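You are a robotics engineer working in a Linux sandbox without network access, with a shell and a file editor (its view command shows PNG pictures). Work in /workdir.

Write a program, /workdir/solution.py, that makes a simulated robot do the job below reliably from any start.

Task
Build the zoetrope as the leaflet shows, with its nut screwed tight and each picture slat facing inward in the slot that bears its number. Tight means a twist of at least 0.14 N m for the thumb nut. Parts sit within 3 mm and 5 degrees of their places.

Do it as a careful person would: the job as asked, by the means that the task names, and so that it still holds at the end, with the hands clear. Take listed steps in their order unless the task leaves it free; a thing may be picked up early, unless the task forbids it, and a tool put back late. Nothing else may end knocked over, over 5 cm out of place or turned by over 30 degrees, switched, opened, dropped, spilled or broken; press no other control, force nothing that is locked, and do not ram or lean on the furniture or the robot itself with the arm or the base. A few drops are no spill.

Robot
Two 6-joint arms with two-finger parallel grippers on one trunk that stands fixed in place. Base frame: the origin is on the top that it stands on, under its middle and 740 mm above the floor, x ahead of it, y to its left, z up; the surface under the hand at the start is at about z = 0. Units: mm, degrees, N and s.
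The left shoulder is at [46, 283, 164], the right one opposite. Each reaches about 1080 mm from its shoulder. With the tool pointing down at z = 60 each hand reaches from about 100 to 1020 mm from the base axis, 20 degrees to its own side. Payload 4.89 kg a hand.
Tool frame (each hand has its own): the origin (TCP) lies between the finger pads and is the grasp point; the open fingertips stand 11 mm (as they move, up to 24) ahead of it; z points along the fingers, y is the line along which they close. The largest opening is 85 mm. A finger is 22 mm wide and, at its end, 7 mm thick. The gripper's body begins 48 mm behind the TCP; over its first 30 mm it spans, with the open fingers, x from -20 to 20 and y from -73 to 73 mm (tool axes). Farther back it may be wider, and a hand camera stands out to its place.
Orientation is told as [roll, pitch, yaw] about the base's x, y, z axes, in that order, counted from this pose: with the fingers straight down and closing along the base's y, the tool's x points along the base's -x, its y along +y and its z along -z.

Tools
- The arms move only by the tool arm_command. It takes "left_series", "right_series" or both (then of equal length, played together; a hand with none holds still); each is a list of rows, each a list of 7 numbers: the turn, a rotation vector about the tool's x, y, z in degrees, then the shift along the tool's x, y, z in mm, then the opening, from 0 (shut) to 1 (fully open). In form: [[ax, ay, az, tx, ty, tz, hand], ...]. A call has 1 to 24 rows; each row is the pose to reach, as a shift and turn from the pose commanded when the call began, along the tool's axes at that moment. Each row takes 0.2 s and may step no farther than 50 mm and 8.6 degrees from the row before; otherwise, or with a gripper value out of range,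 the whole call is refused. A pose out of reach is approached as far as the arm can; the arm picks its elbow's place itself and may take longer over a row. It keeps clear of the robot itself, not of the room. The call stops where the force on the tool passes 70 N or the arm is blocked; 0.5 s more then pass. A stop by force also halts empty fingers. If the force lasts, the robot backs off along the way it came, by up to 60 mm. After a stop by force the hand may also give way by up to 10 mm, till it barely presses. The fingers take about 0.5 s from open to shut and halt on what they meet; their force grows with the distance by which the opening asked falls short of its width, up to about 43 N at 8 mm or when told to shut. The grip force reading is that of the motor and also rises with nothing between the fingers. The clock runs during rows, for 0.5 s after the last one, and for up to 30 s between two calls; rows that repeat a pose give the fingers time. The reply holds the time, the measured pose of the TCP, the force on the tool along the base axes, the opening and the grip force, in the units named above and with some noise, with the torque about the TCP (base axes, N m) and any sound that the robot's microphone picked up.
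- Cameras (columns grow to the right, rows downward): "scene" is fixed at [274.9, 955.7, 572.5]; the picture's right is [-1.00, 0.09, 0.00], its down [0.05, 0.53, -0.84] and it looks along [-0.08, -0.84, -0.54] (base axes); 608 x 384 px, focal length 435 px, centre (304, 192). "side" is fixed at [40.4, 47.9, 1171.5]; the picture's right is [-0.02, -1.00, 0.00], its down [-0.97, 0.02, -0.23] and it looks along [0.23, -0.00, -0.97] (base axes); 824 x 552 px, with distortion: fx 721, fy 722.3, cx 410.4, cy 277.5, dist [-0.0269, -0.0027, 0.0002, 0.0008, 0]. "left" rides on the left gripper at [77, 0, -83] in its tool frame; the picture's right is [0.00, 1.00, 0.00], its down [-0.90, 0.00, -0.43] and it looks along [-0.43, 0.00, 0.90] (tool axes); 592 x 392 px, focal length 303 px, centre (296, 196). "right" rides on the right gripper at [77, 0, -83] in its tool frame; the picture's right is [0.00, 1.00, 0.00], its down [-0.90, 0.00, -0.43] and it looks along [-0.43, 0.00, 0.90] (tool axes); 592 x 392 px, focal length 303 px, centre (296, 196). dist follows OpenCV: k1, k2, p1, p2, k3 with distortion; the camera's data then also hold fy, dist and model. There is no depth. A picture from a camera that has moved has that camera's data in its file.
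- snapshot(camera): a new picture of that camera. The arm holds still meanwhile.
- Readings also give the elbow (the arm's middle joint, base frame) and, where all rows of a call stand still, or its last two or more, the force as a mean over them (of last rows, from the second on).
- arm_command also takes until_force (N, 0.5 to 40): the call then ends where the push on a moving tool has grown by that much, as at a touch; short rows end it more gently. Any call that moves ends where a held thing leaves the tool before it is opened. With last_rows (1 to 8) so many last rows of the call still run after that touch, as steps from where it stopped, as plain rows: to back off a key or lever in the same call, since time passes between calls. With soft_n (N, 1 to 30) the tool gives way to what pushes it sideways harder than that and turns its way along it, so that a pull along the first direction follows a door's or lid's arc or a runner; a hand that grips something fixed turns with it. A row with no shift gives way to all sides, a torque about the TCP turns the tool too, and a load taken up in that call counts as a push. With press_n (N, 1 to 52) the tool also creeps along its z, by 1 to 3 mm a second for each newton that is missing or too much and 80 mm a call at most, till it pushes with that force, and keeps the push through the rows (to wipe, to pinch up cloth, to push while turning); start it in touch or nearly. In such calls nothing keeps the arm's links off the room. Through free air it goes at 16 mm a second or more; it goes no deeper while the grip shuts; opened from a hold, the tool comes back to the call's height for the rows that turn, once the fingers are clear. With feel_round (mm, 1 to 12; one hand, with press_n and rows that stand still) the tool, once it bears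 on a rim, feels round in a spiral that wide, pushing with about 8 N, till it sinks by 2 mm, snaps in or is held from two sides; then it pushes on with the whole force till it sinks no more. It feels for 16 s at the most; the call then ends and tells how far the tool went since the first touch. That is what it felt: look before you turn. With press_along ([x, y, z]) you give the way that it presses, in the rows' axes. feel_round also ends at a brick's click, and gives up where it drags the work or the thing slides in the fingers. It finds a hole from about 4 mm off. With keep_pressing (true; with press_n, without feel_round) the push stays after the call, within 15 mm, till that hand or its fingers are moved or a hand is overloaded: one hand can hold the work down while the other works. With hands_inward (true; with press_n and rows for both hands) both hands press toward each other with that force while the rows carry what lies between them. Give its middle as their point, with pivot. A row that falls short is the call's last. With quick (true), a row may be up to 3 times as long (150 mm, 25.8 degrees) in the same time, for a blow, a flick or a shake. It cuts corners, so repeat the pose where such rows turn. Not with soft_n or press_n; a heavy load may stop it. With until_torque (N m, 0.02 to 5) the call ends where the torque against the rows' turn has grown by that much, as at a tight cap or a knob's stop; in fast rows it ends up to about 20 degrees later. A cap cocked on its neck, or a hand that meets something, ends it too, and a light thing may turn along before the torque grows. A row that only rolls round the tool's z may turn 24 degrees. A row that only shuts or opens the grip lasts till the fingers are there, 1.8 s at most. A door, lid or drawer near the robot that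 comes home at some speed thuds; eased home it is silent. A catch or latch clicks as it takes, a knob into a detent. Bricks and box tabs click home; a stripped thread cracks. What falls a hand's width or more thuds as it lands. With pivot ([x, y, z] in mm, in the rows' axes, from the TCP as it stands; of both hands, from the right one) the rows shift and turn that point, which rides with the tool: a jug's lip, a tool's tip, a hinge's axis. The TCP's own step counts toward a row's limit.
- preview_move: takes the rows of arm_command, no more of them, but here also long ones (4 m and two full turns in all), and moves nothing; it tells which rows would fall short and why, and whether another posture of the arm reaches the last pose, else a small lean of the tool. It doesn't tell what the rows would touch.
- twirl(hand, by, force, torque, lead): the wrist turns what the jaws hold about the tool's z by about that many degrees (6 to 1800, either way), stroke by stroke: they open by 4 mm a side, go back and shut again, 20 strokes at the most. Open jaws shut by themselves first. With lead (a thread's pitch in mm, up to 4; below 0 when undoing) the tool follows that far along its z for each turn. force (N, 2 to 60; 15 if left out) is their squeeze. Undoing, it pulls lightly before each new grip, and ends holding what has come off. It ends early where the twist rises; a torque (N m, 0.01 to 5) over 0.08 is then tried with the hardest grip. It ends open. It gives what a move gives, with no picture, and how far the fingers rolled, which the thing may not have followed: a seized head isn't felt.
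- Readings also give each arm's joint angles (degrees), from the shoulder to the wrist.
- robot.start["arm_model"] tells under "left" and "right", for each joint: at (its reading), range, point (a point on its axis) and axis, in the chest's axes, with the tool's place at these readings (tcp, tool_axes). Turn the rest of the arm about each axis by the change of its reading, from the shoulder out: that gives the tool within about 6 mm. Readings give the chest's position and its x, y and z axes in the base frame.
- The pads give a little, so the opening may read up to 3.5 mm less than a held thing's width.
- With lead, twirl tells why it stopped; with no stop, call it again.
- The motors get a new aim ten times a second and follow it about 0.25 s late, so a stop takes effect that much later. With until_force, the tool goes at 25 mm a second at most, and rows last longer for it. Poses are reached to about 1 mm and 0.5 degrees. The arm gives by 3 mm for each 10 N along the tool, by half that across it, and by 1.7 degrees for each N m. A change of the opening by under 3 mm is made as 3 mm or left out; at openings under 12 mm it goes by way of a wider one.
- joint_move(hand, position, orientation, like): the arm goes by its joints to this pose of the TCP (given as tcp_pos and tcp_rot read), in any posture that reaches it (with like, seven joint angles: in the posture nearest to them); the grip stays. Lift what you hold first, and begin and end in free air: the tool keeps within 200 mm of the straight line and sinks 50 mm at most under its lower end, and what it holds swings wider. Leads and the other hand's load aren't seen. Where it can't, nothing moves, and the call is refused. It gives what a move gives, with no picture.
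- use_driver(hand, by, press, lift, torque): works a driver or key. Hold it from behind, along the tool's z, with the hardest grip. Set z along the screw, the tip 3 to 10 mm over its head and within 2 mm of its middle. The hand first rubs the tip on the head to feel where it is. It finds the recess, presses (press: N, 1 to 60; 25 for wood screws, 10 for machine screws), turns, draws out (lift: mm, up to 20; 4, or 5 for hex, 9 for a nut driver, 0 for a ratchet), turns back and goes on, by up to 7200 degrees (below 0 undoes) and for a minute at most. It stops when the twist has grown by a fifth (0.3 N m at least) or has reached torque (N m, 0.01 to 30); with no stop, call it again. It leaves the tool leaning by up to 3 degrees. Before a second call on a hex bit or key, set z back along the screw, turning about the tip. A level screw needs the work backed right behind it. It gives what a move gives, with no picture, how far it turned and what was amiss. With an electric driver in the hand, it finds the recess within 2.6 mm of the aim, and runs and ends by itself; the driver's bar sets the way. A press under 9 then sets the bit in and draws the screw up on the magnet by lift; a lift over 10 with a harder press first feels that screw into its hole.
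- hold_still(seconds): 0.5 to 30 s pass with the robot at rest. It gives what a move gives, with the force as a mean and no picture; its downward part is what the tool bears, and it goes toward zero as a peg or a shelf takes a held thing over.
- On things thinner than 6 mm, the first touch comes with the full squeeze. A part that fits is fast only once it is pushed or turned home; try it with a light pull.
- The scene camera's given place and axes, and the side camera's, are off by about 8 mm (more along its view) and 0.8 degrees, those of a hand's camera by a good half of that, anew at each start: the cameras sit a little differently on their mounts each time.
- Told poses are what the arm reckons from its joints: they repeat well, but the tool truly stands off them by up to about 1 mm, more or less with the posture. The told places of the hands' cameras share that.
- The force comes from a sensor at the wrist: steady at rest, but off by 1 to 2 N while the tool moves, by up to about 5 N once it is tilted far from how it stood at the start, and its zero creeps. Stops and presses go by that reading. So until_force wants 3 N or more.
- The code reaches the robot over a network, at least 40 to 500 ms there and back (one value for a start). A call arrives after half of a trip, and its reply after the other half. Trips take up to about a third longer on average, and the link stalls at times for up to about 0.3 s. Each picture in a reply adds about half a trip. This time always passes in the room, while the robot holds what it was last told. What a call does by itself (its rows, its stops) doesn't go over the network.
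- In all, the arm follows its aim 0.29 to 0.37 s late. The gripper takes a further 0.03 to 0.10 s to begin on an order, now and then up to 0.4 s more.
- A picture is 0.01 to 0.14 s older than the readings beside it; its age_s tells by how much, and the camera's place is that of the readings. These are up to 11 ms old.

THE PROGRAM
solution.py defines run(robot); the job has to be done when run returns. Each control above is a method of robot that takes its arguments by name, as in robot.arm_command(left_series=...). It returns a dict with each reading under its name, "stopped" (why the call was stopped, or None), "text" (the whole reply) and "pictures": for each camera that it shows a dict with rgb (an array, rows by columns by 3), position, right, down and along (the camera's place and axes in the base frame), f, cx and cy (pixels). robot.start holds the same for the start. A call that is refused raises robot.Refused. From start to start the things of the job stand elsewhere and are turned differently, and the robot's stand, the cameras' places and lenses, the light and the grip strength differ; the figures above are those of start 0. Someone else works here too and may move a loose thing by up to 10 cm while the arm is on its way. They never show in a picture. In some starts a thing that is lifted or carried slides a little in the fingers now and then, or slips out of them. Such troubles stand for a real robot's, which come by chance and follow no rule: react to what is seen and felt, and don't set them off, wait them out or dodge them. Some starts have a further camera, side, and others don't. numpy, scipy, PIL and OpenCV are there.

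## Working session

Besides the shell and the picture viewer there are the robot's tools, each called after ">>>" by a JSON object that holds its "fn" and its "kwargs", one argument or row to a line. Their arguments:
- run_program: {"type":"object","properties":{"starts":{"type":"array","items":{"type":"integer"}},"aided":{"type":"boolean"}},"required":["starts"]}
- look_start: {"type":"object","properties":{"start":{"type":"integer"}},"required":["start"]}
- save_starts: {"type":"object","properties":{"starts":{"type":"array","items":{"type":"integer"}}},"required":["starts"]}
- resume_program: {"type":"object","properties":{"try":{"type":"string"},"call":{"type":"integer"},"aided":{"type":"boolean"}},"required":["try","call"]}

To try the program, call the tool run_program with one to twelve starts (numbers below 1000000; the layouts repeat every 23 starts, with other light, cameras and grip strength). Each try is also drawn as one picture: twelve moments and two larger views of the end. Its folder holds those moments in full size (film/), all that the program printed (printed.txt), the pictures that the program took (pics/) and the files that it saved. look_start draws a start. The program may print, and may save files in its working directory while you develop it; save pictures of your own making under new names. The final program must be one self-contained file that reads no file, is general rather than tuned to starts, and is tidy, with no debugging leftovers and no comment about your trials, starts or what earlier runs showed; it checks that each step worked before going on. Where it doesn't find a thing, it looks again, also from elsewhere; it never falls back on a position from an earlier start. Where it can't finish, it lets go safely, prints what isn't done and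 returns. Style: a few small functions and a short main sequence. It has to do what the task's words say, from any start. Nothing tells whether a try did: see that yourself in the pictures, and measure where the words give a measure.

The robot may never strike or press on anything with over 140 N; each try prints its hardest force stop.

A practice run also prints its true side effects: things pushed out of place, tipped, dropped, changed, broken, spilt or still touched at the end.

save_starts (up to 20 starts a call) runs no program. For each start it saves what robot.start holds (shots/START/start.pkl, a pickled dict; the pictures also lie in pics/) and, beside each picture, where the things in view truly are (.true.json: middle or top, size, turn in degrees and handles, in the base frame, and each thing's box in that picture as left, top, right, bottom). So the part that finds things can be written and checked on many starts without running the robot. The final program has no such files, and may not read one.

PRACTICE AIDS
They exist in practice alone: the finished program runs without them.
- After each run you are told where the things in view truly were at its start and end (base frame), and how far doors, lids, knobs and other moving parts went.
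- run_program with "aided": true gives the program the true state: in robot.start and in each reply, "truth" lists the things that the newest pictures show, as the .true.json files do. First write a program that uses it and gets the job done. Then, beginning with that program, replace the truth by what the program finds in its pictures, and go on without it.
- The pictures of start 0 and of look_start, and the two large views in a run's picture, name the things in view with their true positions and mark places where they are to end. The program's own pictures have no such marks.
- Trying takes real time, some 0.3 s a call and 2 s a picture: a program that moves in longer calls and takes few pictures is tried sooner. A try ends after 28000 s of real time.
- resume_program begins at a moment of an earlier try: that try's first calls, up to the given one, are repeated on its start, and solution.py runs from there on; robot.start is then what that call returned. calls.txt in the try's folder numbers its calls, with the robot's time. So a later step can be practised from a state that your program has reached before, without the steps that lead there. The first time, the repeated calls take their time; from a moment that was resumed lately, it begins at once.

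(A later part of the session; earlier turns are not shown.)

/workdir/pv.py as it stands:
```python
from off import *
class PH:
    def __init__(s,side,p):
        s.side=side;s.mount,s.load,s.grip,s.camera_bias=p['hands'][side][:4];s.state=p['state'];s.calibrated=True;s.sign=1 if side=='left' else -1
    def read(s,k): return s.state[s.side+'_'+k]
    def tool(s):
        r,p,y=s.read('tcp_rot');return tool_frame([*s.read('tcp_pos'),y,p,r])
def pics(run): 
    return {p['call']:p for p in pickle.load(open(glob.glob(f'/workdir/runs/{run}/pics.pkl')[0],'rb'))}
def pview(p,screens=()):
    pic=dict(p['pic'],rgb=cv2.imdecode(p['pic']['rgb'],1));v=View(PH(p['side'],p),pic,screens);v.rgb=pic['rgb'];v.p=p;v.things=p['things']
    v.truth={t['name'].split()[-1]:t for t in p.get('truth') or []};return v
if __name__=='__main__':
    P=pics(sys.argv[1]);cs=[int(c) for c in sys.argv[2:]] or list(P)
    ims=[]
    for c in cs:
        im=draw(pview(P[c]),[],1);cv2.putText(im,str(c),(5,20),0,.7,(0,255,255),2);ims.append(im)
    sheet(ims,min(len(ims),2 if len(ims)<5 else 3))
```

```bash
cd /workdir; sed -n '/STEP starting the nut/,$p' runs/043_start145/log.txt | grep -v " pic \|reply\|preview" | awk '/TROUBLE/{n++} n<2' | cut -c1-150 | head -30; echo; sed -n '/#133 /,$p' runs/043_start144/log.txt | grep -v " pic \|reply\|preview\|unreach" | awk '/TROUBLE/{n++} n<4' | cut -c1-150 | head -40; sed -n 107,113p runs/043_start145/calls.txt;  python3 - <<'E'
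from pv import *
for r in ('043_start145','043_start144'):
    P=pics(r);print([(c,[(t['centre'],t['tilt']) for t in p['truth'] or [] if 'nut' in t['name']]) for c,p in P.items() if c>84 and any('nut' in t['name'] for t in p['truth'] or [])][:22])
E
```

```text
150 #135 STEP starting the nut
150 #137 TROUBLE there is no way to take the nut [0 0]
154 #138 feel left [-0.20 0.30 0.10 0.00 0.10 0.00] [-0.30 0.30 -1.80] None

128 #134 chose put it down right [411.4 400.0 27.4 0.00 -30.0 0.00] cost 72.4 room 6.62
143 #137 feel right [-0.30 0.00 0.41 -0.20 0.20 0.30] [1.30 -0.50 -0.80] None
145 #140 chose take the nut right [420.0 400.0 24.5 15.0 0.00 0.00] cost 2.88 room 12.5
145 #146 TROUBLE there is no way to get a view [0 0]
148 #147 feel right [0.10 -0.10 -0.20 0.00 0.00 0.00] [0.90 -0.60 -1.10] None
148 #148 chose take the nut right [420.0 400.0 24.5 15.0 0.00 0.00] cost 2.88 room 12.5
148 #154 TROUBLE there is no way to get a view [0 0]
151 #155 feel right [-0.40 0.10 0.40 -0.00 0.00 0.00] [1.30 -1.10 -0.50] None
151 #156 chose take the nut right [420.0 400.0 24.5 15.0 0.00 0.00] cost 2.88 room 12.5
151 #162 TROUBLE there is no way to get a view [0 0]
154 #163 feel right [0.00 -0.20 -0.60 0.00 0.00 0.00] [1.00 -0.60 -0.50] None
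154 #164 chose take the nut right [420.0 400.0 24.5 15.0 0.00 0.00] cost 2.88 room 12.5
107 120.8 s snapshot
108 121.9 s arm_command
109 121.9 s snapshot
110 123.3 s arm_command
111 123.4 s snapshot
112 123.5 s snapshot
113 126.6 s arm_command
[]
[]
```

```bash
cd /workdir; export OMP_NUM_THREADS=1; python3 pv.py 043_start145 102 107 109 112 116 137
```

```text
(no output)
```

View /workdir/v/a.png

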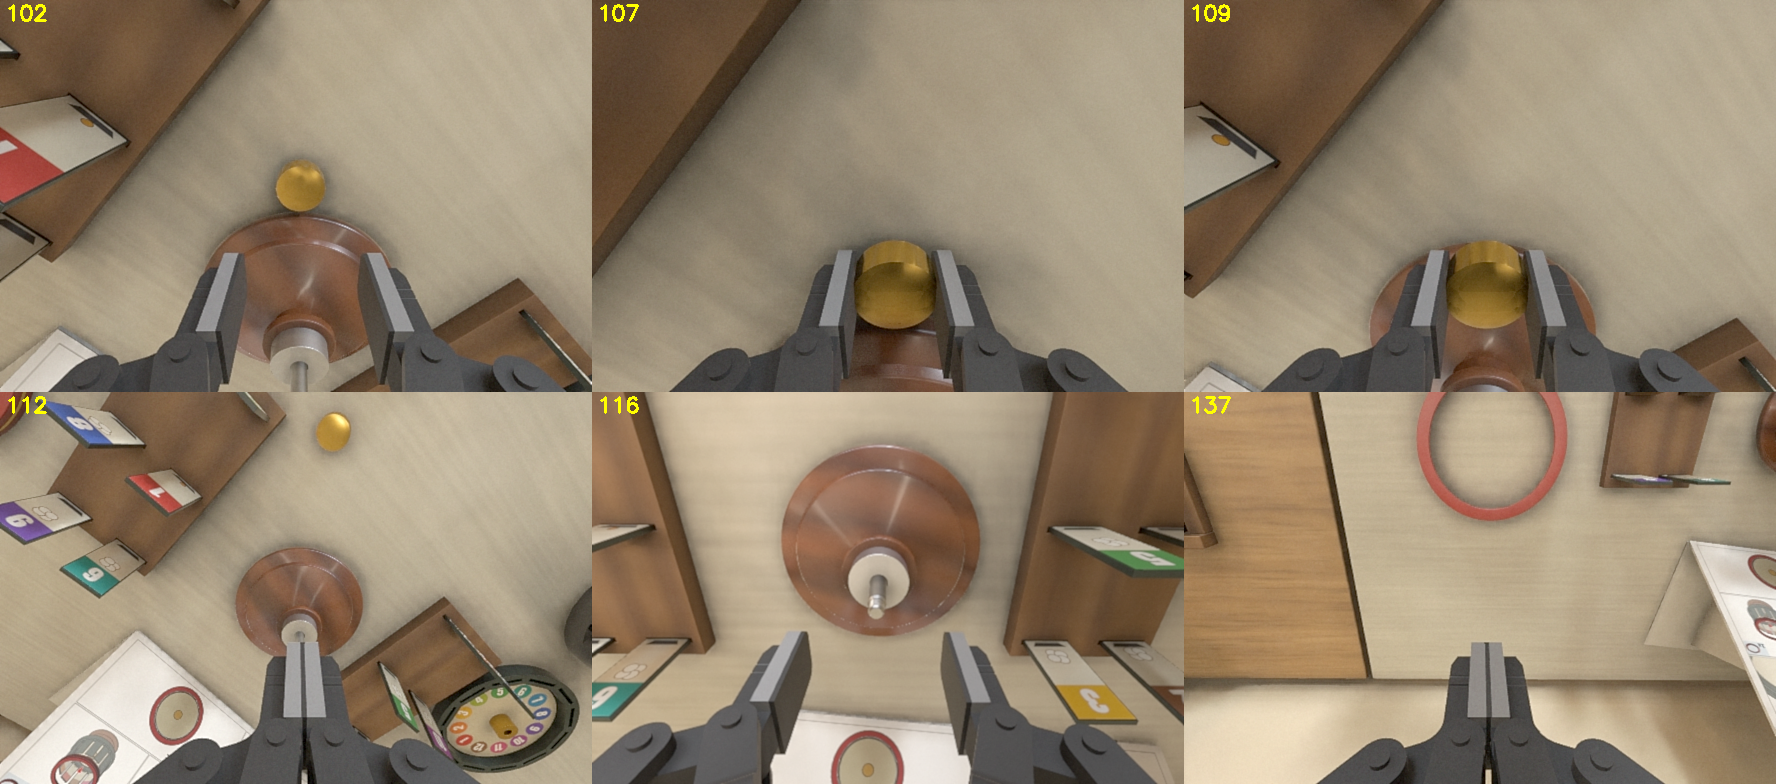

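```bash
cd /workdir; for r in runs/0{1,2,3,4}*; do [ -f $r/log.txt ] || continue; n=$(grep -c "STEP" $r/log.txt); s=$(grep "TROUBLE.*slipped" $r/log.txt | awk '{printf "%s@%s ", $5, $2}'); [ $n -gt 3 ] && echo "$(basename $r):$n ${s}"; done | tr '\n' '|' | fold -w 220
```

```text
014_start2:18 |017_start0:18 |017_start1:18 |017_start10:5 |017_start11:18 |017_start25:18 |017_start3:9 |017_start4:18 |017_start5:18 |017_start6:5 |017_start7:12 slat@#251 |017_start8:18 |019_start23:20 |019_start29:20
 |019_start33:20 |023_start32:21 |023_start46:21 |023_start47:21 |023_start48:21 slat@#341 |023_start49:21 |023_start50:21 slat@#217 |023_start51:21 |023_start52:21 |023_start53:21 slat@#254 |023_start54:20 |023_start56:
21 slat@#233 |023_start57:21 |026_start69:21 |026_start70:21 |026_start71:21 |026_start72:21 |026_start73:21 |026_start74:21 |026_start75:21 drum@#126 |026_start76:21 drum@#111 |026_start77:21 |026_start78:21 |026_start7
9:21 |026_start80:21 |028_start100:13 slat@#264 |028_start101:21 |028_start102:19 slat@#193 slat@#393 |028_start103:21 slat@#363 |028_start92:21 |028_start93:21 |028_start94:21 drum@#110 slat@#392 |028_start95:21 drum@#1
07 slat@#264 slat@#277 slat@#404 |028_start96:21 |028_start97:15 slat@#189 slat@#311 |028_start98:21 |028_start99:21 slat@#359 |035_start115:10 |035_start116:10 |035_start117:12 |035_start118:8 |035_start119:8 |035_start
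120:11 |035_start121:8 |035_start122:12 |035_start123:9 stray@#389 |035_start124:17 |035_start125:10 |035_start126:10 |043_start138:10 |043_start139:10 |043_start140:16 slat@#210 |043_start141:10 |043_start142:16 stray@#
261 |043_start143:19 drum@#111 |043_start145:5 nut@#112 |043_start146:17 |043_start147:9 |043_start148:19 |043_start149:19 |
```

```bash
cd /workdir; show(){ echo "== $1"; n=$(grep -n DROPPED runs/043_start$1/log.txt | tail -1 | cut -d: -f1); tail -n +$n runs/043_start$1/log.txt | grep -v " pic \|reply\| stray -\?[0-9]* [TF]\|get a view\|truth-in\|feel\|before clos" | awk -v m=$2 '/TROUBLE/{n++} n<m{print} n==m{print; exit}' | cut -c1-170 | head -$3; }; show 138 4 24; show 139 3 14; show 141 4 16; show 146 3 12; show 147 4 12; grep -c DROPPED runs/043*/log.txt | cut -d_ -f2 | tr '\n' ' '
```

```text
== 138
574 #268 DROPPED 12 <[-3.99 -0.36 2.26 -1.80 -2.76 1.04]> [360.2 280.6] [[[303.0 282.0 21.0] -91.0 90]]
574 #270 TROUBLE let go [0 0]
576 #272 chose take the slat left [360.2 280.6 92.0 -89.8 0.00 0.00] cost 5.93 room 12.0
580 #275 measure 12 left <[360.2 280.6 5.00 0.19 0.00 0.00]> support 0.00 moved 0.00
580 #277 TROUBLE slat 12 is not in its rack [0 0]
587 #284 found stray <[366.0 251.1 74.3 -0.79 -4.29 87.8]> tipped 0.43 TRUE [[[303.0 282.0 21.0] -91.0 90]]
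606 #293 found stray <[302.7 281.9 18.2 -1.17 -1.04 -2.12]> False 0.98 TRUE [[[303.0 282.0 21.0] -91.0 90]]
606 #294 chose take the stray left [302.3 281.9 37.0 -1.17 -1.04 -0.00] cost 22.4 room 4.56
622 #299 closed stray 36.0 21.0 [0.20 0.20 -0.50]
623 #302 unreachable left [[348.5 224.6 192.5 -120.0 -45.0 0.00]]
623 #302 unreachable left [[352.1 271.9 192.5 -135.0 -45.0 0.00]]
623 #303 chose hand the slat over left [352.1 221.9 192.5 -135.0 -45.0 0.00] cost 65 room 25.0
631 #306 chose take the slat right [321.4 190.7 204.1 134.8 -0.14 -45.0] cost 5.11 room 12.0
645 #312 chose hand the slat over left [348.7 225.0 192.1 60.0 45.0 0.00] cost 54.4 room 10.5
654 #315 chose take the slat right [326.7 187.0 204.3 -29.9 0.14 45.1] cost 5.66 room 12.0
664 #320 closed 12 4.10 21.8 [1.20 1.50 3.70]
666 #324 TROUBLE there is no clear way for the left hand [0 0]
669 #327 TROUBLE there is no clear way for the left hand [0 0]
== 139
454 #211 DROPPED 12 <[3.17 -2.80 6.74 3.39 3.16 -5.24]> [360.6 280.2] [[[431.0 286.0 2.00] -92.0 90]]
454 #213 TROUBLE let go [0 0]
456 #215 chose take the slat left [360.6 280.2 92.0 -90.0 0.00 0.00] cost 5.94 room 12.0
460 #218 measure 12 left <[362.2 280.2 5.00 0.02 0.00 0.00]> support 0.06 moved 1.56
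460 #220 TROUBLE slat 12 is not in its rack [0 0]
465 #227 found stray <[371.7 248.6 70.9 -6.89 -3.56 88.0]> tipped 0.51 TRUE [[[431.0 286.0 2.00] -92.0 90]]
483 #236 found stray <[421.5 285.9 3.94 -0.47 15.7 -3.35]> True 0.59 TRUE [[[431.0 286.0 2.00] -92.0 90]]
528 #246 found stray <[432.2 286.3 -0.31 -1.71 -0.75 -1.70]> True 1.07 TRUE [[[431.0 286.0 2.00] -92.0 90]]
528 #247 chose take the stray left [432.0 286.3 18.5 -1.71 -0.75 -0.00] cost 0.05 room 36.8
544 #252 closed stray 35.8 21.6 [-0.60 -0.10 0.40]
545 #255 unreachable left [[352.0 253.8 192.1 -135.0 -45.0 0.00]]
545 #256 chose hand the slat over left [340.0 -151.2 192.1 -90.0 -45.0 -0.00] cost 100 room 42.1
552 #259 preview right hand would fall short: row 4 (row 4: the arm would meet the other arm; short by 94.0 mm and 36.0 degrees; no clear posture reaches the last pose fr
552 #259 unreachable right [[339.9 -194.1 205.0 -0.11 0.21 44.9] [377.3 62.1 157.0 90.2 0.00 0.00]]
== 141
618 #347 DROPPED 12 <[1.32 2.15 3.03 2.63 4.14 1.00]> [410.3 330.1] [[[442.0 381.0 2.00] 12.0 90]]
618 #349 TROUBLE let go [0 0]
621 #351 chose take the slat left [410.3 330.1 92.0 90.2 0.00 0.00] cost 5.70 room 12.0
625 #354 measure 12 left <[410.9 327.3 5.00 0.16 0.00 0.00]> support 0.04 moved 2.90
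625 #356 TROUBLE slat 12 is not in its rack [0 0]
631 #363 found stray <[422.6 298.1 63.2 -0.74 -2.20 87.6]> tipped 0.58 TRUE [[[442.0 381.0 2.00] 12.0 90]]
631 #364 chose lift the slat left [422.8 313.6 77.6 -90.7 0.00 0.00] cost 19.2 room 10.9
646 #368 closed 12 0.00 31.6 [-0.30 0.60 0.50]
648 #371 TROUBLE the fingers missed the slat [0 0]
656 #378 found stray <[438.8 381.8 1.40 21.3 9.33 -78.1]> tipped 0.59 TRUE [[[442.0 381.0 2.00] 12.0 90]]
656 #380 TROUBLE there is no way to lift the slat [0 0]
== 146
787 #356 DROPPED 7 <[3.71 -1.40 10.5 -0.74 -1.54 5.12]> [219.0 330.1] [[[155.0 310.0 2.00] -65.0 90]]
787 #358 TROUBLE let go [0 0]
791 #360 preview left hand would fall short: row 4, 5 (row 4: the arm would meet the robot's body; short by 91.0 mm and 0.0 degrees; another posture of the arm reaches th
791 #360 unreachable left [[219.0 330.1 92.0 90.0 0.00 0.00] [269.9 162.5 157.0 -105.2 0.00 0.00]]
791 #361 preview left hand would fall short: row 2, 3 (row 2: the arm would meet the robot's body; short by 91.0 mm and 0.0 degrees; another posture of the arm reaches th
791 #361 unreachable left [[219.0 330.1 92.0 -90.0 0.00 0.00] [269.9 162.5 157.0 74.8 0.00 0.00]]
791 #362 chose take the slat left [219.0 327.5 91.8 -90.0 10.0 0.00] cost 15.8 room 15.3
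791 #363 preview left hand would fall short: row 3 (row 3: the arm would meet the robot's body; short by 8.0 mm and 0.0 degrees; no clear posture reaches the last pose fr
791 #363 unreachable left [[209.0 330.1 150.0 0.02 0.00 0.00]]
797 #366 measure 7 left <[220.0 328.5 5.00 0.02 0.00 0.00]> support 0.02 moved 1.87
797 #368 TROUBLE slat 7 is not in its rack [0 0]
802 #370 preview left hand would fall short: row 2 (row 2: the arm would meet the robot's body; short by 8.0 mm and 0.0 degrees; no clear posture reaches the last pose fr
== 147
434 #192 DROPPED 11 <[2.02 -3.09 8.49 -0.02 3.61 5.31]> [169.3 -159.8] [[[173.0 -123.0 53.0] -90.0 56]]
434 #194 TROUBLE let go [0 0]
436 #196 chose take the slat right [169.3 -159.8 92.0 90.0 0.00 0.00] cost 3.40 room 12.0
440 #199 measure 11 right <[168.2 -160.9 5.00 -0.03 0.00 0.00]> support 0.04 moved 1.56
440 #201 TROUBLE slat 11 is not in its rack [0 0]
446 #208 found stray <[178.0 -128.9 48.7 -15.9 -4.11 -41.5]> tipped 0.41 TRUE [[[173.0 -123.0 53.0] -90.0 56]]
464 #217 found stray <[25.5 -28.6 45.2 140.3 48.2 8.21]> False 0.45 TRUE [[[173.0 -123.0 53.0] -90.0 56]]
508 #227 found stray <[38.4 -34.8 63.0 123.3 52.5 -15.8]> False 0.49 TRUE [[[173.0 -123.0 53.0] -90.0 56]]
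551 #237 found stray <[187.7 -137.6 57.8 -94.6 34.2 -5.94]> False 0.32 TRUE [[[173.0 -123.0 53.0] -90.0 56]]
591 #247 found stray <[285.6 -408.5 51.1 -98.4 52.0 -13.1]> False 0.51 TRUE [[[173.0 -123.0 53.0] -90.0 56]]
591 #249 TROUBLE slat 11 is nowhere to be seen [0 0]
591 #250 chose take the slat right [169.3 -159.8 92.0 90.0 0.00 0.00] cost 3.40 room 12.0
start138/log.txt:2 start139/log.txt:1 start140/log.txt:2 start141/log.txt:2 start142/log.txt:4 start143/log.txt:5 start144/log.txt:0 start145/log.txt:0 start146/log.txt:2 start147/log.txt:1 start148/log.txt:6 start149/log.txt:3 
```

```bash
cd /workdir && ls && wc -l src/*.py && cat build.py && cat src/p1*.py
```

```text
build.py
dbg.py
drops.py
ed.py
exp.py
exp2.py
exp_common.py
lean.py
lf.py
lib0.py
lib1.py
meas.py
mont.py
ob.py
off.py
pics
pv.py
resume.py
runs
shots
solution.py
src
src_before_fallen
src_v35
st.py
sta.py
start0
t1.py
t2.py
t3.py
t4.py
t5.py
tl.py
tp.py
v
   68 src/collect.py
   60 src/debug.py
   92 src/p1_geometry.py
  148 src/p2_models.py
  216 src/p3_vision.py
  121 src/p4_hand.py
  187 src/p5_bench.py
  639 src/p6_job.py
   48 src/p7_main.py
 1579 total
import sys,glob,ast
src=''.join(open(f).read() for f in sorted(glob.glob('/workdir/src/p[0-9]_*.py')))
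if 'final' in sys.argv:
    drop=set()
    for n in ast.walk(ast.parse(src)):
        if isinstance(n,ast.Expr) and isinstance(n.value,ast.Call) and getattr(n.value.func,'id','')=='note': drop|=set(range(n.lineno,n.end_lineno+1))
    src=''.join(l for i,l in enumerate(src.splitlines(True),1) if i not in drop)
else:
    src+=open('/workdir/src/debug.py').read()
    for f in sys.argv[1:]: src+=open(f).read()
compile(src,'solution.py','exec');open('/workdir/solution.py','w').write(src);print(len(src.splitlines()),'lines')
"""Builds the zoetrope: collar, drum and thumb nut on the spindle, twelve slats in their slots, hoop on top.

Only the hand cameras are used. Parts are found by matching edge models to the pictures.
Units: mm, degrees, N. A hand's pose is [x, y, z, yaw, pitch, roll]; a frame is a 4 x 4 matrix.
"""
import heapq
from collections import namedtuple
from copy import copy
from functools import partial
from itertools import product

import cv2
import numpy as np
from numpy.linalg import inv, norm
from scipy.optimize import linear_sum_assignment
from scipy.spatial.transform import Rotation


class Trouble(Exception):
    """A step did not work."""


# ---------------------------------------------------------------- geometry

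DOWN = np.diag([-1.0, 1.0, -1.0, 1.0])


def frame(x=0, y=0, z=0, yaw=0, pitch=0, roll=0):
    matrix = np.eye(4)
    matrix[:3, :3] = Rotation.from_euler("ZYX", [yaw, pitch, roll], degrees=True).as_matrix()
    matrix[:3, 3] = x, y, z
    return matrix


def tool_frame(pose):
    return frame(*pose) @ DOWN


def carry(matrix, points):
    return points @ matrix[:3, :3].T + matrix[:3, 3]


def wrap(angle):
    return (angle + 180) % 360 - 180


def yaw_of(matrix):
    return np.degrees(np.arctan2(matrix[1, 0], matrix[0, 0]))


def tilt_of(matrix):
    return np.degrees(np.arccos(np.clip(matrix[2, 2], -1, 1)))


def apart(a, b):
    return norm(a[:3, 3] - b[:3, 3])


def raised(pose, height):
    return pose + [0, 0, height, 0, 0, 0]


def box(x, y, z, radius=0):
    """A solid as (frame, half sizes, radius of its upright edges), from three spans."""
    spans = np.array([x, y, z], float)
    return frame(*spans.mean(1)), np.ptp(spans, axis=1) / 2, radius


def cylinder(radius, z):
    return box((-radius, radius), (-radius, radius), z, radius)


def placed(matrix, solids):
    return [(matrix @ local, half, radius) for local, half, radius in solids]


def corners(solid):
    matrix, half, radius = solid
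    angle = np.radians(np.arange(9, 360, 18))
    out = np.column_stack([np.cos(angle), np.sin(angle)])
    rim = np.sign(out) * (half[:2] - radius) + radius * out
    return carry(matrix, np.array([(x, y, z) for x, y in rim for z in (-half[2], half[2])]))


def distance(solid, points):
    """How far the nearest of the points is from the solid; below zero inside it."""
    matrix, half, radius = solid
    x, y, z = (np.abs((points - matrix[:3, 3]) @ matrix[:3, :3]) - half + [radius, radius, 0]).T
    side = np.hypot(np.maximum(x, 0), np.maximum(y, 0)) + np.minimum(np.maximum(x, y), 0) - radius
    return np.min(np.hypot(np.maximum(side, 0), np.maximum(z, 0)) + np.minimum(np.maximum(side, z), 0))
```

```bash
cd /workdir && cat src/p2*.py src/p3*.py
```

```text
# ---------------------------------------------------------------- what the parts look like

COLOURS = np.log([(.93, .33, .33), (.97, .53, .27), (1.04, .81, .26), (.75, .86, .34), (.36, .72, .42),
                  (.26, .74, .82), (.24, .56, .90), (.34, .47, 1.08), (.54, .41, 1.04), (.75, .36, .85),
                  (.94, .39, .67), (.64, .45, .37)])  # of the numbers 1 to 12, against cream
# A tint weighs the step in log colour from inside an edge to outside it; a clear edge gives 1 or more.
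DARK, BROWN, RED = np.array([1., 1., 1.]), np.array([-3., 3.7, 0.]), np.array([-2., 2., 0.])
BRASS, STEEL, SLATE = np.array([0., -2.5, 2.5]), np.array([7., 0., -7.]), np.array([2.5, 0., -1.])


def edge(points, along, outward, tint, wall=0):
    """Rows of [point, tangent, outward normal, tint, height of the wall below that may stand in its way]."""
    columns = np.broadcast_arrays(points, along, outward, tint)
    return np.column_stack([*columns, np.full(len(points), wall)]).astype(float)


def ring(radius, z, tint, count=48, wall=0, at=(0, 0), inward=False):
    angle = 2 * np.pi * (np.arange(count) + .5) / count
    out = np.column_stack([np.cos(angle), np.sin(angle), 0 * angle])
    return edge(radius * out + [*at, z], np.cross([0, 0, 1], out), -out if inward else out, tint, wall)


def line(a, b, outward, tint, count, wall=0):
    a, b = np.array(a, float), np.array(b, float)
    return edge(a + np.outer((np.arange(count) + 1) / (count + 1), b - a), (b - a) / norm(b - a), outward, tint, wall)


def rectangle(x, y, z, tint, counts, wall=0):
    return np.vstack([line((s * x, -y, z), (s * x, y, z), (s, 0, 0), tint, counts[0], wall) for s in (-1, 1)]
                     + [line((-x, s * y, z), (x, s * y, z), (0, s, 0), tint, counts[1], wall) for s in (-1, 1)])


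def turned(edges, matrix):
    turn = matrix[:3, :3].T
    return np.hstack([carry(matrix, edges[:, :3]), edges[:, 3:6] @ turn, edges[:, 6:9] @ turn, edges[:, 9:]])


def against_cream(number):
    colour = COLOURS[number - 1]
    return -2.5 * colour / (colour @ colour)


def hue(number):
    """A tint that gives 1 for that number's colour and 0 for any grey."""
    colour = COLOURS[number - 1] - COLOURS[number - 1].mean()
    return colour / (colour @ colour)


def slot(number, radius=86, z=6):
    """In the drum's frame: where that number's slat stands, its x pointing outward."""
    return frame(yaw=30 - 30 * number) @ frame(radius, 0, z)


def drum_edges():
    discs = [turned(ring(12.1, 0, against_cream(n), 16), slot(n, 57.25)) for n in range(1, 13)]
    slots = [turned(rectangle(2.2, 18.3, 0, DARK, (5, 1)), slot(n, 86.3, 19.6)) for n in range(1, 13)]
    return np.vstack(discs + slots)


def band_edge(tint, count):
    """Where a slat's coloured band meets the cream field below it."""
    return line((-2, -17.5, 65.7), (-2, 17.5, 65.7), (0, 0, -1), tint, count)


def slat_edges(number=None):
    """The picture side, which faces -x."""
    band = against_cream(number) if number else np.array([.7, 1., 1.])
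    parts = [band_edge(band, 10), line((-2, -17.5, 94), (-2, 17.5, 94), (0, 0, 1), -DARK - (band - band.mean()), 10)]
    for s in (-1, 1):
        parts.append(line((-2, s * 17.5, 65.7), (-2, s * 17.5, 94), (0, s, 0), band.mean() - band, 8))
        parts.append(line((-2, s * 17.5, 22), (-2, s * 17.5, 65.7), (0, s, 0), -DARK, 12))
    return np.vstack(parts)


# A stray is a slat that has fallen over. Its frame lies in the middle of its underside.
LYING = frame(z=2, pitch=90) @ frame(z=-47.5)  # the slat's frame in it, face up and its top toward +x
STRAY_OUTLINE = rectangle(47.5, 18, 4, SLATE, (8, 14), wall=4)


def stray_picture(number):
    parts = [band_edge(against_cream(number), 8), line((-2, -17.5, 94), (-2, 17.5, 94), (0, 0, 1), -hue(number), 4)]
    for s in (-1, 1):
        parts.append(line((-2, s * 17.5, 65.7), (-2, s * 17.5, 94), (0, s, 0), -hue(number), 5))
        parts.append(line((-2, s * 17.5, 22), (-2, s * 17.5, 65.7), (0, s, 0), -DARK, 5))
    return np.vstack([turned(np.vstack(parts), LYING), STRAY_OUTLINE[STRAY_OUTLINE[:, 0] < -33]])


EDGES = {
    "foot": ring(74.7, 9, BROWN, 96, wall=2),
    "collar": np.vstack([ring(18.3, 14, STEEL, 32), ring(5.2, 14, DARK, 16)]),
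    "nut": ring(15, 16.5, BRASS, 32, wall=13),
    "drum": drum_edges(),
    "hoop": np.vstack([ring(96.8, 19.5, RED, 64, wall=21), ring(81.2, 21, RED, 64, wall=4, inward=True)]),
    "rack": rectangle(109, 57.5, 20, BROWN, (12, 22), wall=20),
}
RACK_SLOTS = [frame(x, y, 5) for x in (-95, 0, 95) for y in (-32, 32)]
RACK_FRONT = np.vstack([EDGES["rack"]] + [turned(slat_edges()[::2], place) for place in RACK_SLOTS])
DRUM_OUTLINE = np.vstack([ring(96, 19.6, DARK, 36, wall=19.6), ring(74, 6, -DARK, 36), ring(14, 26, BRASS, 8, wall=20)])


# ---------------------------------------------------------------- what takes up room

def points_of(*edges):
    return np.vstack(edges)[:, :3]


def rings(*circles, at=(0, 0)):
    return points_of(*(ring(radius, z, DARK, int(radius * .7) + 4, at=at) for radius, z in circles))


def grid(*axes):
    return np.array(np.meshgrid(*axes), float).reshape(3, -1).T


SURFACE = {
    "foot": rings((75, 11), (60, 20), (42, 30), (24, 38), (24, 50), *((5, z) for z in range(58, 101, 7))),
    "collar": rings((18, 14), (18, 5)),
    "nut": rings((15, 16), (15, 5), (4, 19)),
    "drum": rings((96, 20), (96, 10), (96, 0), (78, 20), (14, 26)),
    "hoop": rings((97, 20), (97, 0), (80, 20), (80, 0)),
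    "rack": np.vstack([points_of(rectangle(109, 57.5, 20, DARK, (14, 28))),
                       grid(np.linspace(-109, 109, 13), np.linspace(-57.5, 57.5, 7), [20])]),
    "slat": np.vstack([grid([-2, 2], range(-18, 19, 6), [0, 95]), grid([-2, 2], [-18, 18], range(7, 95, 8))]),
}
SOLID = {
    "foot": [cylinder(75, (0, 20)), cylinder(24, (0, 50)), cylinder(5, (0, 100))],
    "collar": [cylinder(18, (0, 14))], "nut": [cylinder(15, (0, 19))],
    "drum": [cylinder(96, (0, 20))], "hoop": [cylinder(97, (0, 20))],
    "rack": [box((-109, 109), (-57.5, 57.5), (0, 20))], "slat": [box((-2, 2), (-18, 18), (0, 95))],
}
SURFACE["stray"], SOLID["stray"] = carry(LYING, SURFACE["slat"]), placed(LYING, SOLID["slat"])
STRAY_SWEEP = box((-47.5, 47.5), (-18, 18), (4, 26))  # what stands in here stops a sliding stray
FIXTURES = np.vstack([
    grid(range(-45, 76, 10), range(-35, 36, 10), range(5, 116, 22)),  # the camera mast's clamp
    rings((50, 10), (50, 30), *((30, z) for z in range(130, 500, 20))),  # the mast
    *(rings(*((78, z) for z in range(10, 250, 25)), at=(60, y)) for y in (-420, 420)),  # the arms' bases
])
LEAFLET_SIDE = grid([450], range(-350, 431, 20), range(0, 261, 20)) @ [[1, 0, 0], [0, 1, 0], [.6, 0, 1]]
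HAND_BODY = [box((-20, 20), (-73, 73), (-78, -48)), cylinder(44, (-140, -78)), cylinder(58, (-300, -140)),
             box((-65, -30), (-25, 25), (-125, -80)), box((30, 94), (-16, 16), (-104, -70))]
SHOULDER = cylinder(80, (0, 210))


def kind_of(name):
    """Slats go by their numbers, other things by their names."""
    return "slat" if isinstance(name, int) else name.split()[-1]


# ---------------------------------------------------------------- seeing

CAMERA = frame(76.84, 0, -83.14, 90, 0, -25.55)  # in the tool's frame
MOUNT_PLAY = np.array([5, 5, 7, .5, .5, .5])  # how far a camera may sit off, in its own axes
ON_TABLE = np.array([20, 20, 0, 10, 0, 0])  # how far a fit may move a thing: x, y, z, yaw, pitch, roll


class View:
    """A hand camera's picture in log colour, with a mask of what is hidden."""

    def __init__(self, hand, picture, screens):
        self.hand, self.focal = hand, picture["f"]
        self.centre = np.array([picture["cx"], picture["cy"]]) - .5
        axes = Rotation.from_matrix(np.transpose([picture[k] for k in ("right", "down", "along")])).as_matrix()
        self.tool = hand.tool()
        self.tool[:3, :3] = axes @ CAMERA[:3, :3].T
        self.image = np.log(cv2.GaussianBlur(picture["rgb"].astype(np.float32), (0, 0), .7) + 6)
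        self.fingers = self.mask(placed(self.tool, fingers(hand.read("finger_gap"))))
        self.hidden = self.fingers | self.mask(screens)

    def unscreened(self):
        """The same picture, for what isn't behind the slats."""
        view = copy(self)
        view.hidden = self.fingers
        return view

    def eye(self):
        return (self.tool @ CAMERA @ self.hand.mount)[:3, 3]

    def project(self, points, mount=None):
        local = carry(inv(self.tool @ CAMERA @ (self.hand.mount if mount is None else mount)), points)
        return self.focal * local[..., :2] / np.maximum(local[..., 2:], 5) + self.centre

    def mask(self, solids):
        mask = np.zeros(self.image.shape[:2], np.uint8)
        for solid in solids:
            cv2.fillConvexPoly(mask, cv2.convexHull(self.project(corners(solid)).round().astype(np.int32)), 1)
        mask[[0, -1]] = mask[:, [0, -1]] = 1
        return cv2.dilate(mask, np.ones((7, 7), np.uint8)) > 0

    def lookup(self, table, pixels):
        column, row = np.moveaxis(pixels.round().astype(int), -1, 0)
        return table[np.clip(row, 0, table.shape[0] - 1), np.clip(column, 0, table.shape[1] - 1)]

    def sample(self, pixels):
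        return cv2.remap(self.image, pixels.astype(np.float32), None, cv2.INTER_LINEAR, borderMode=cv2.BORDER_REPLICATE)

    def colour(self, points):
        """The median log colour at those of the points that show, or None."""
        pixels = self.project(points)
        shown = ~self.lookup(self.hidden, pixels)
        return np.median(self.lookup(self.image, pixels[shown]), 0) if shown.mean() > .5 else None


def outline(edges, eye):
    """The edges' points as seen from the eye: where a wall faces it, the foot of that wall."""
    facing = ((eye[..., None, :] - edges[:, :3]) * edges[:, 6:9]).sum(-1) > 0
    return edges[:, :3] - (facing * edges[:, 12])[..., None] * [0, 0, 1]


def scan(view, edges, base, shifts, width):
    """For each shift of the base frame, the share of the edges that the picture bears out."""
    edges = turned(edges, base)
    points = outline(edges, view.eye() - shifts) + shifts[:, None]
    inner, outer = (view.project(points + side * width * edges[:, 6:9]) for side in (-1, 1))
    shown = ~view.lookup(view.hidden, inner) & ~view.lookup(view.hidden, outer)
    step = ((view.lookup(view.image, outer) - view.lookup(view.image, inner)) * edges[:, 9:12]).sum(-1)
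    return (np.clip(step, -.5, 1) * shown).sum(1) / np.maximum(shown.sum(1), .5 * len(edges))


def search(view, edges, base, span, step, yaws=(0,), allowed=None):
    """The best matching frame within a span (x, y) of the base frame, and its score."""
    axes = [np.arange(-reach, reach + .1, step) for reach in span]
    shifts = np.array(np.meshgrid(*axes, [0])).reshape(3, -1).T
    if allowed:
        shifts = shifts[allowed(shifts + base[:3, 3])]
    best = -1, base
    for yaw in yaws:
        for part in np.array_split(shifts, len(shifts) // 2000 + 1) if len(shifts) else ():
            scores = scan(view, edges, base @ frame(yaw=yaw), part, max(1.5, .9 * step))
            if scores.max() > best[0]:
                best = scores.max(), frame(*part[scores.argmax()]) @ base @ frame(yaw=yaw)
    return best


def match(view, edges, matrix, reach):
    """Pairs each visible model point with the clearest fitting edge within reach (pixels) along its normal."""
    points = outline(edges, carry(inv(matrix), view.eye()))
    pixels, ahead, beyond = (view.project(carry(matrix, points + shift)) for shift in (0, edges[:, 3:6], edges[:, 6:9]))
    along = (ahead - pixels) / norm(ahead - pixels, axis=1, keepdims=True)
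    normal = along[:, ::-1] * [-1, 1]
    normal *= np.sign(((beyond - pixels) * normal).sum(1, keepdims=True))
    offsets = np.arange(-reach - 1, reach + 1.1, .25)
    across = pixels[:, None] + offsets[:, None] * normal[:, None]
    profile = sum(view.sample(across + side * along[:, None]) for side in (-1, 0, 1)) / 3
    slope = ((profile[:, 8:] - profile[:, :-8]) * edges[:, None, 9:12]).sum(-1)
    peak = np.clip(slope.argmax(1), 1, slope.shape[1] - 2)
    before, top, after = (slope[np.arange(len(peak)), peak + k] for k in (-1, 0, 1))
    offset = offsets[4:][peak] + .125 * (before - after) / np.minimum(before - 2 * top + after, -1e-6)
    shown = ~view.lookup(view.hidden, pixels)
    good = shown & (top > .25) & (top >= before) & (top >= after)
    return points[good], (pixels + offset[:, None] * normal)[good], normal[good], shown.sum()


def fit(views, edges, start, freedom, reach=6, tune=False):
    """Moves a model from its start until it lies on edges within reach (pixels); with tune, the camera's mount too.

    Returns the frame and the share of the visible model points that lie on an edge.
    """
    hand = views[0].hand
    scale = np.r_[freedom, MOUNT_PLAY * tune]
    free = np.flatnonzero(scale)
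    state = np.zeros(12)

    def misses(state, pairs):
        matrix, mount = start @ frame(*state[:6]), frame(*state[6:]) if tune else hand.mount
        return np.concatenate([((view.project(carry(matrix, points), mount) - pixels) * normals).sum(1)
                               for view, (points, pixels, normals, _) in zip(views, pairs)])

    for reach in [r for r in (20, 14, 10, 6, 4, 2.5, 2) if r <= reach]:
        if tune:
            hand.mount = frame(*state[6:])
        pairs = [match(view, edges, start @ frame(*state[:6]), reach) for view in views]
        for _ in range(4):
            miss = misses(state, pairs)
            slopes = np.transpose([(misses(state + .01 * np.eye(12)[k], pairs) - miss) / .01 for k in free])
            weighted = slopes.T / (1 + (miss / (reach / 4)) ** 2)
            prior = scale[free] ** -2.0
            state[free] -= np.linalg.solve(weighted @ slopes + np.diag(prior), weighted @ miss + prior * state[free])
    if tune:
        hand.mount = frame(*state[6:])
    shown = max(sum(pair[3] for pair in pairs), .3 * len(edges) * len(views))
    return start @ frame(*state[:6]), (np.abs(misses(state, pairs)) < 1).sum() / shown


def unlikeness(colour):
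    """How far a log colour, taken against cream, is from each number's colour."""
    difference = colour - COLOURS
    return norm(difference - .7 * difference.mean(1, keepdims=True), axis=1)


def number_drum(view, drum):
    """Turns the drum's frame by whole slots until each disc has its number's colour."""
    cream = view.colour(carry(drum, ring(36, 6, DARK)[:, :3]))
    discs = [view.colour(carry(drum @ slot(n, 57.25), ring(10, 0, DARK, 16)[:, :3])) for n in range(1, 13)]
    costs = np.r_[0, np.full(11, .6)]  # on scant evidence the numbering stays
    for k, colour in enumerate(discs):
        if colour is not None and cream is not None:
            costs += np.roll(np.minimum(unlikeness(colour - cream), .6), -k)
    return drum @ frame(yaw=30 * costs.argmin())


def band_colour(view, slat):
    def patch(ys, zs):
        return view.colour(carry(slat, np.array([(-2, y, z) for y in ys for z in zs])))
    band, cream = (patch((-14, -12, 12, 14), zs) for zs in (range(70, 91, 4), range(48, 63, 3)))
    return None if band is None or cream is None else band - cream


def band_hue(views, slat, number):
    """How much of that number's hue shows where the slat's band should be."""
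    colours = [colour for view in views for colour in [band_colour(view, slat)] if colour is not None]
    return np.mean(colours, 0) @ hue(number) if colours else 0


def see_tipped(views, number, slat):
    """The frame of a slat near that one which has left its slot but still stands on an edge, and how sure that is."""
    middle = frame(z=47.5)
    edges = turned(stray_picture(number), inv(LYING @ middle))
    starts = [(*search(view, turned(edges, frame(roll=roll)), frame(*(slat @ middle)[:2, 3], height, yaw_of(slat)),
                       (39, 120), 3, (-10, 0, 10)), roll)
              for view in views for roll in (*range(-120, -20, 10), *range(30, 121, 10)) for height in (25, 40, 55)]
    fits = [fit(views, edges, start @ frame(roll=roll), np.full(6, 20), 10)
            for _, start, roll in sorted(starts, key=lambda start: -start[0])[:12]]
    return max([(found @ inv(middle), support * (abs(found[2, 0]) < .2 and tilt_of(found) > 20)) for found, support in fits],
               key=lambda found: found[1])


def fit_stray(views, number, start):
    """From a rough frame: how sure it is that the slat lies there, its frame, and whether it lies face up."""
    found, support = fit(views, STRAY_OUTLINE, fit(views, STRAY_OUTLINE, start, np.full(6, 20))[0], np.full(6, 20))
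    for end in (found, found @ frame(yaw=180)):
        if band_hue(views, end @ LYING, number) > .45:
            found, support = fit(views, stray_picture(number), end, np.full(6, 20))
            return support + .15, found, True
    return support, found, False


def see_stray(views, number, place):
    """The best such fit round a place: flat ones are tried first, then ever steeper ones."""
    fits = []
    for slope, height in ((0, 12), (25, 35), (-25, 35), (50, 50), (-50, 50)):
        for view, edges in product(views, (STRAY_OUTLINE, stray_picture(number))):
            start = search(view, turned(edges[::2], frame(pitch=slope)), frame(*place[:2, 3], height), (140, 140), 4,
                           range(0, 360, 8), lambda points: ~view.lookup(view.hidden, view.project(points)))[1]
            fits.append(fit_stray(views, number, start @ frame(pitch=slope)))
            note("stray", slope, fits[-1][2], fits[-1][1], fits[-1][0])
        best = max(fits, key=lambda found: found[0])
        if best[0] > .75:
            break
    return best


def fingers(gap):
    half = gap / 2
    tip = finger_tip(gap)
    return [box((-x, x), (side * inner, side * outer), z) for side in (-1, 1) for x, inner, outer, z in (
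        (11, half, half + 8, (tip - 38, tip)), (11, half, half + 15, (tip - 45, tip - 18)),
        (18, half, half + 24, (-48, tip - 38)), (18, half, half / 2 + 48, (-48, tip / 2 - 44)))]


def finger_tip(gap):
    """How far ahead of the TCP the fingertips stand at that opening."""
    return np.sqrt(57 ** 2 - (gap / 2 - 7) ** 2) - 33.2
```

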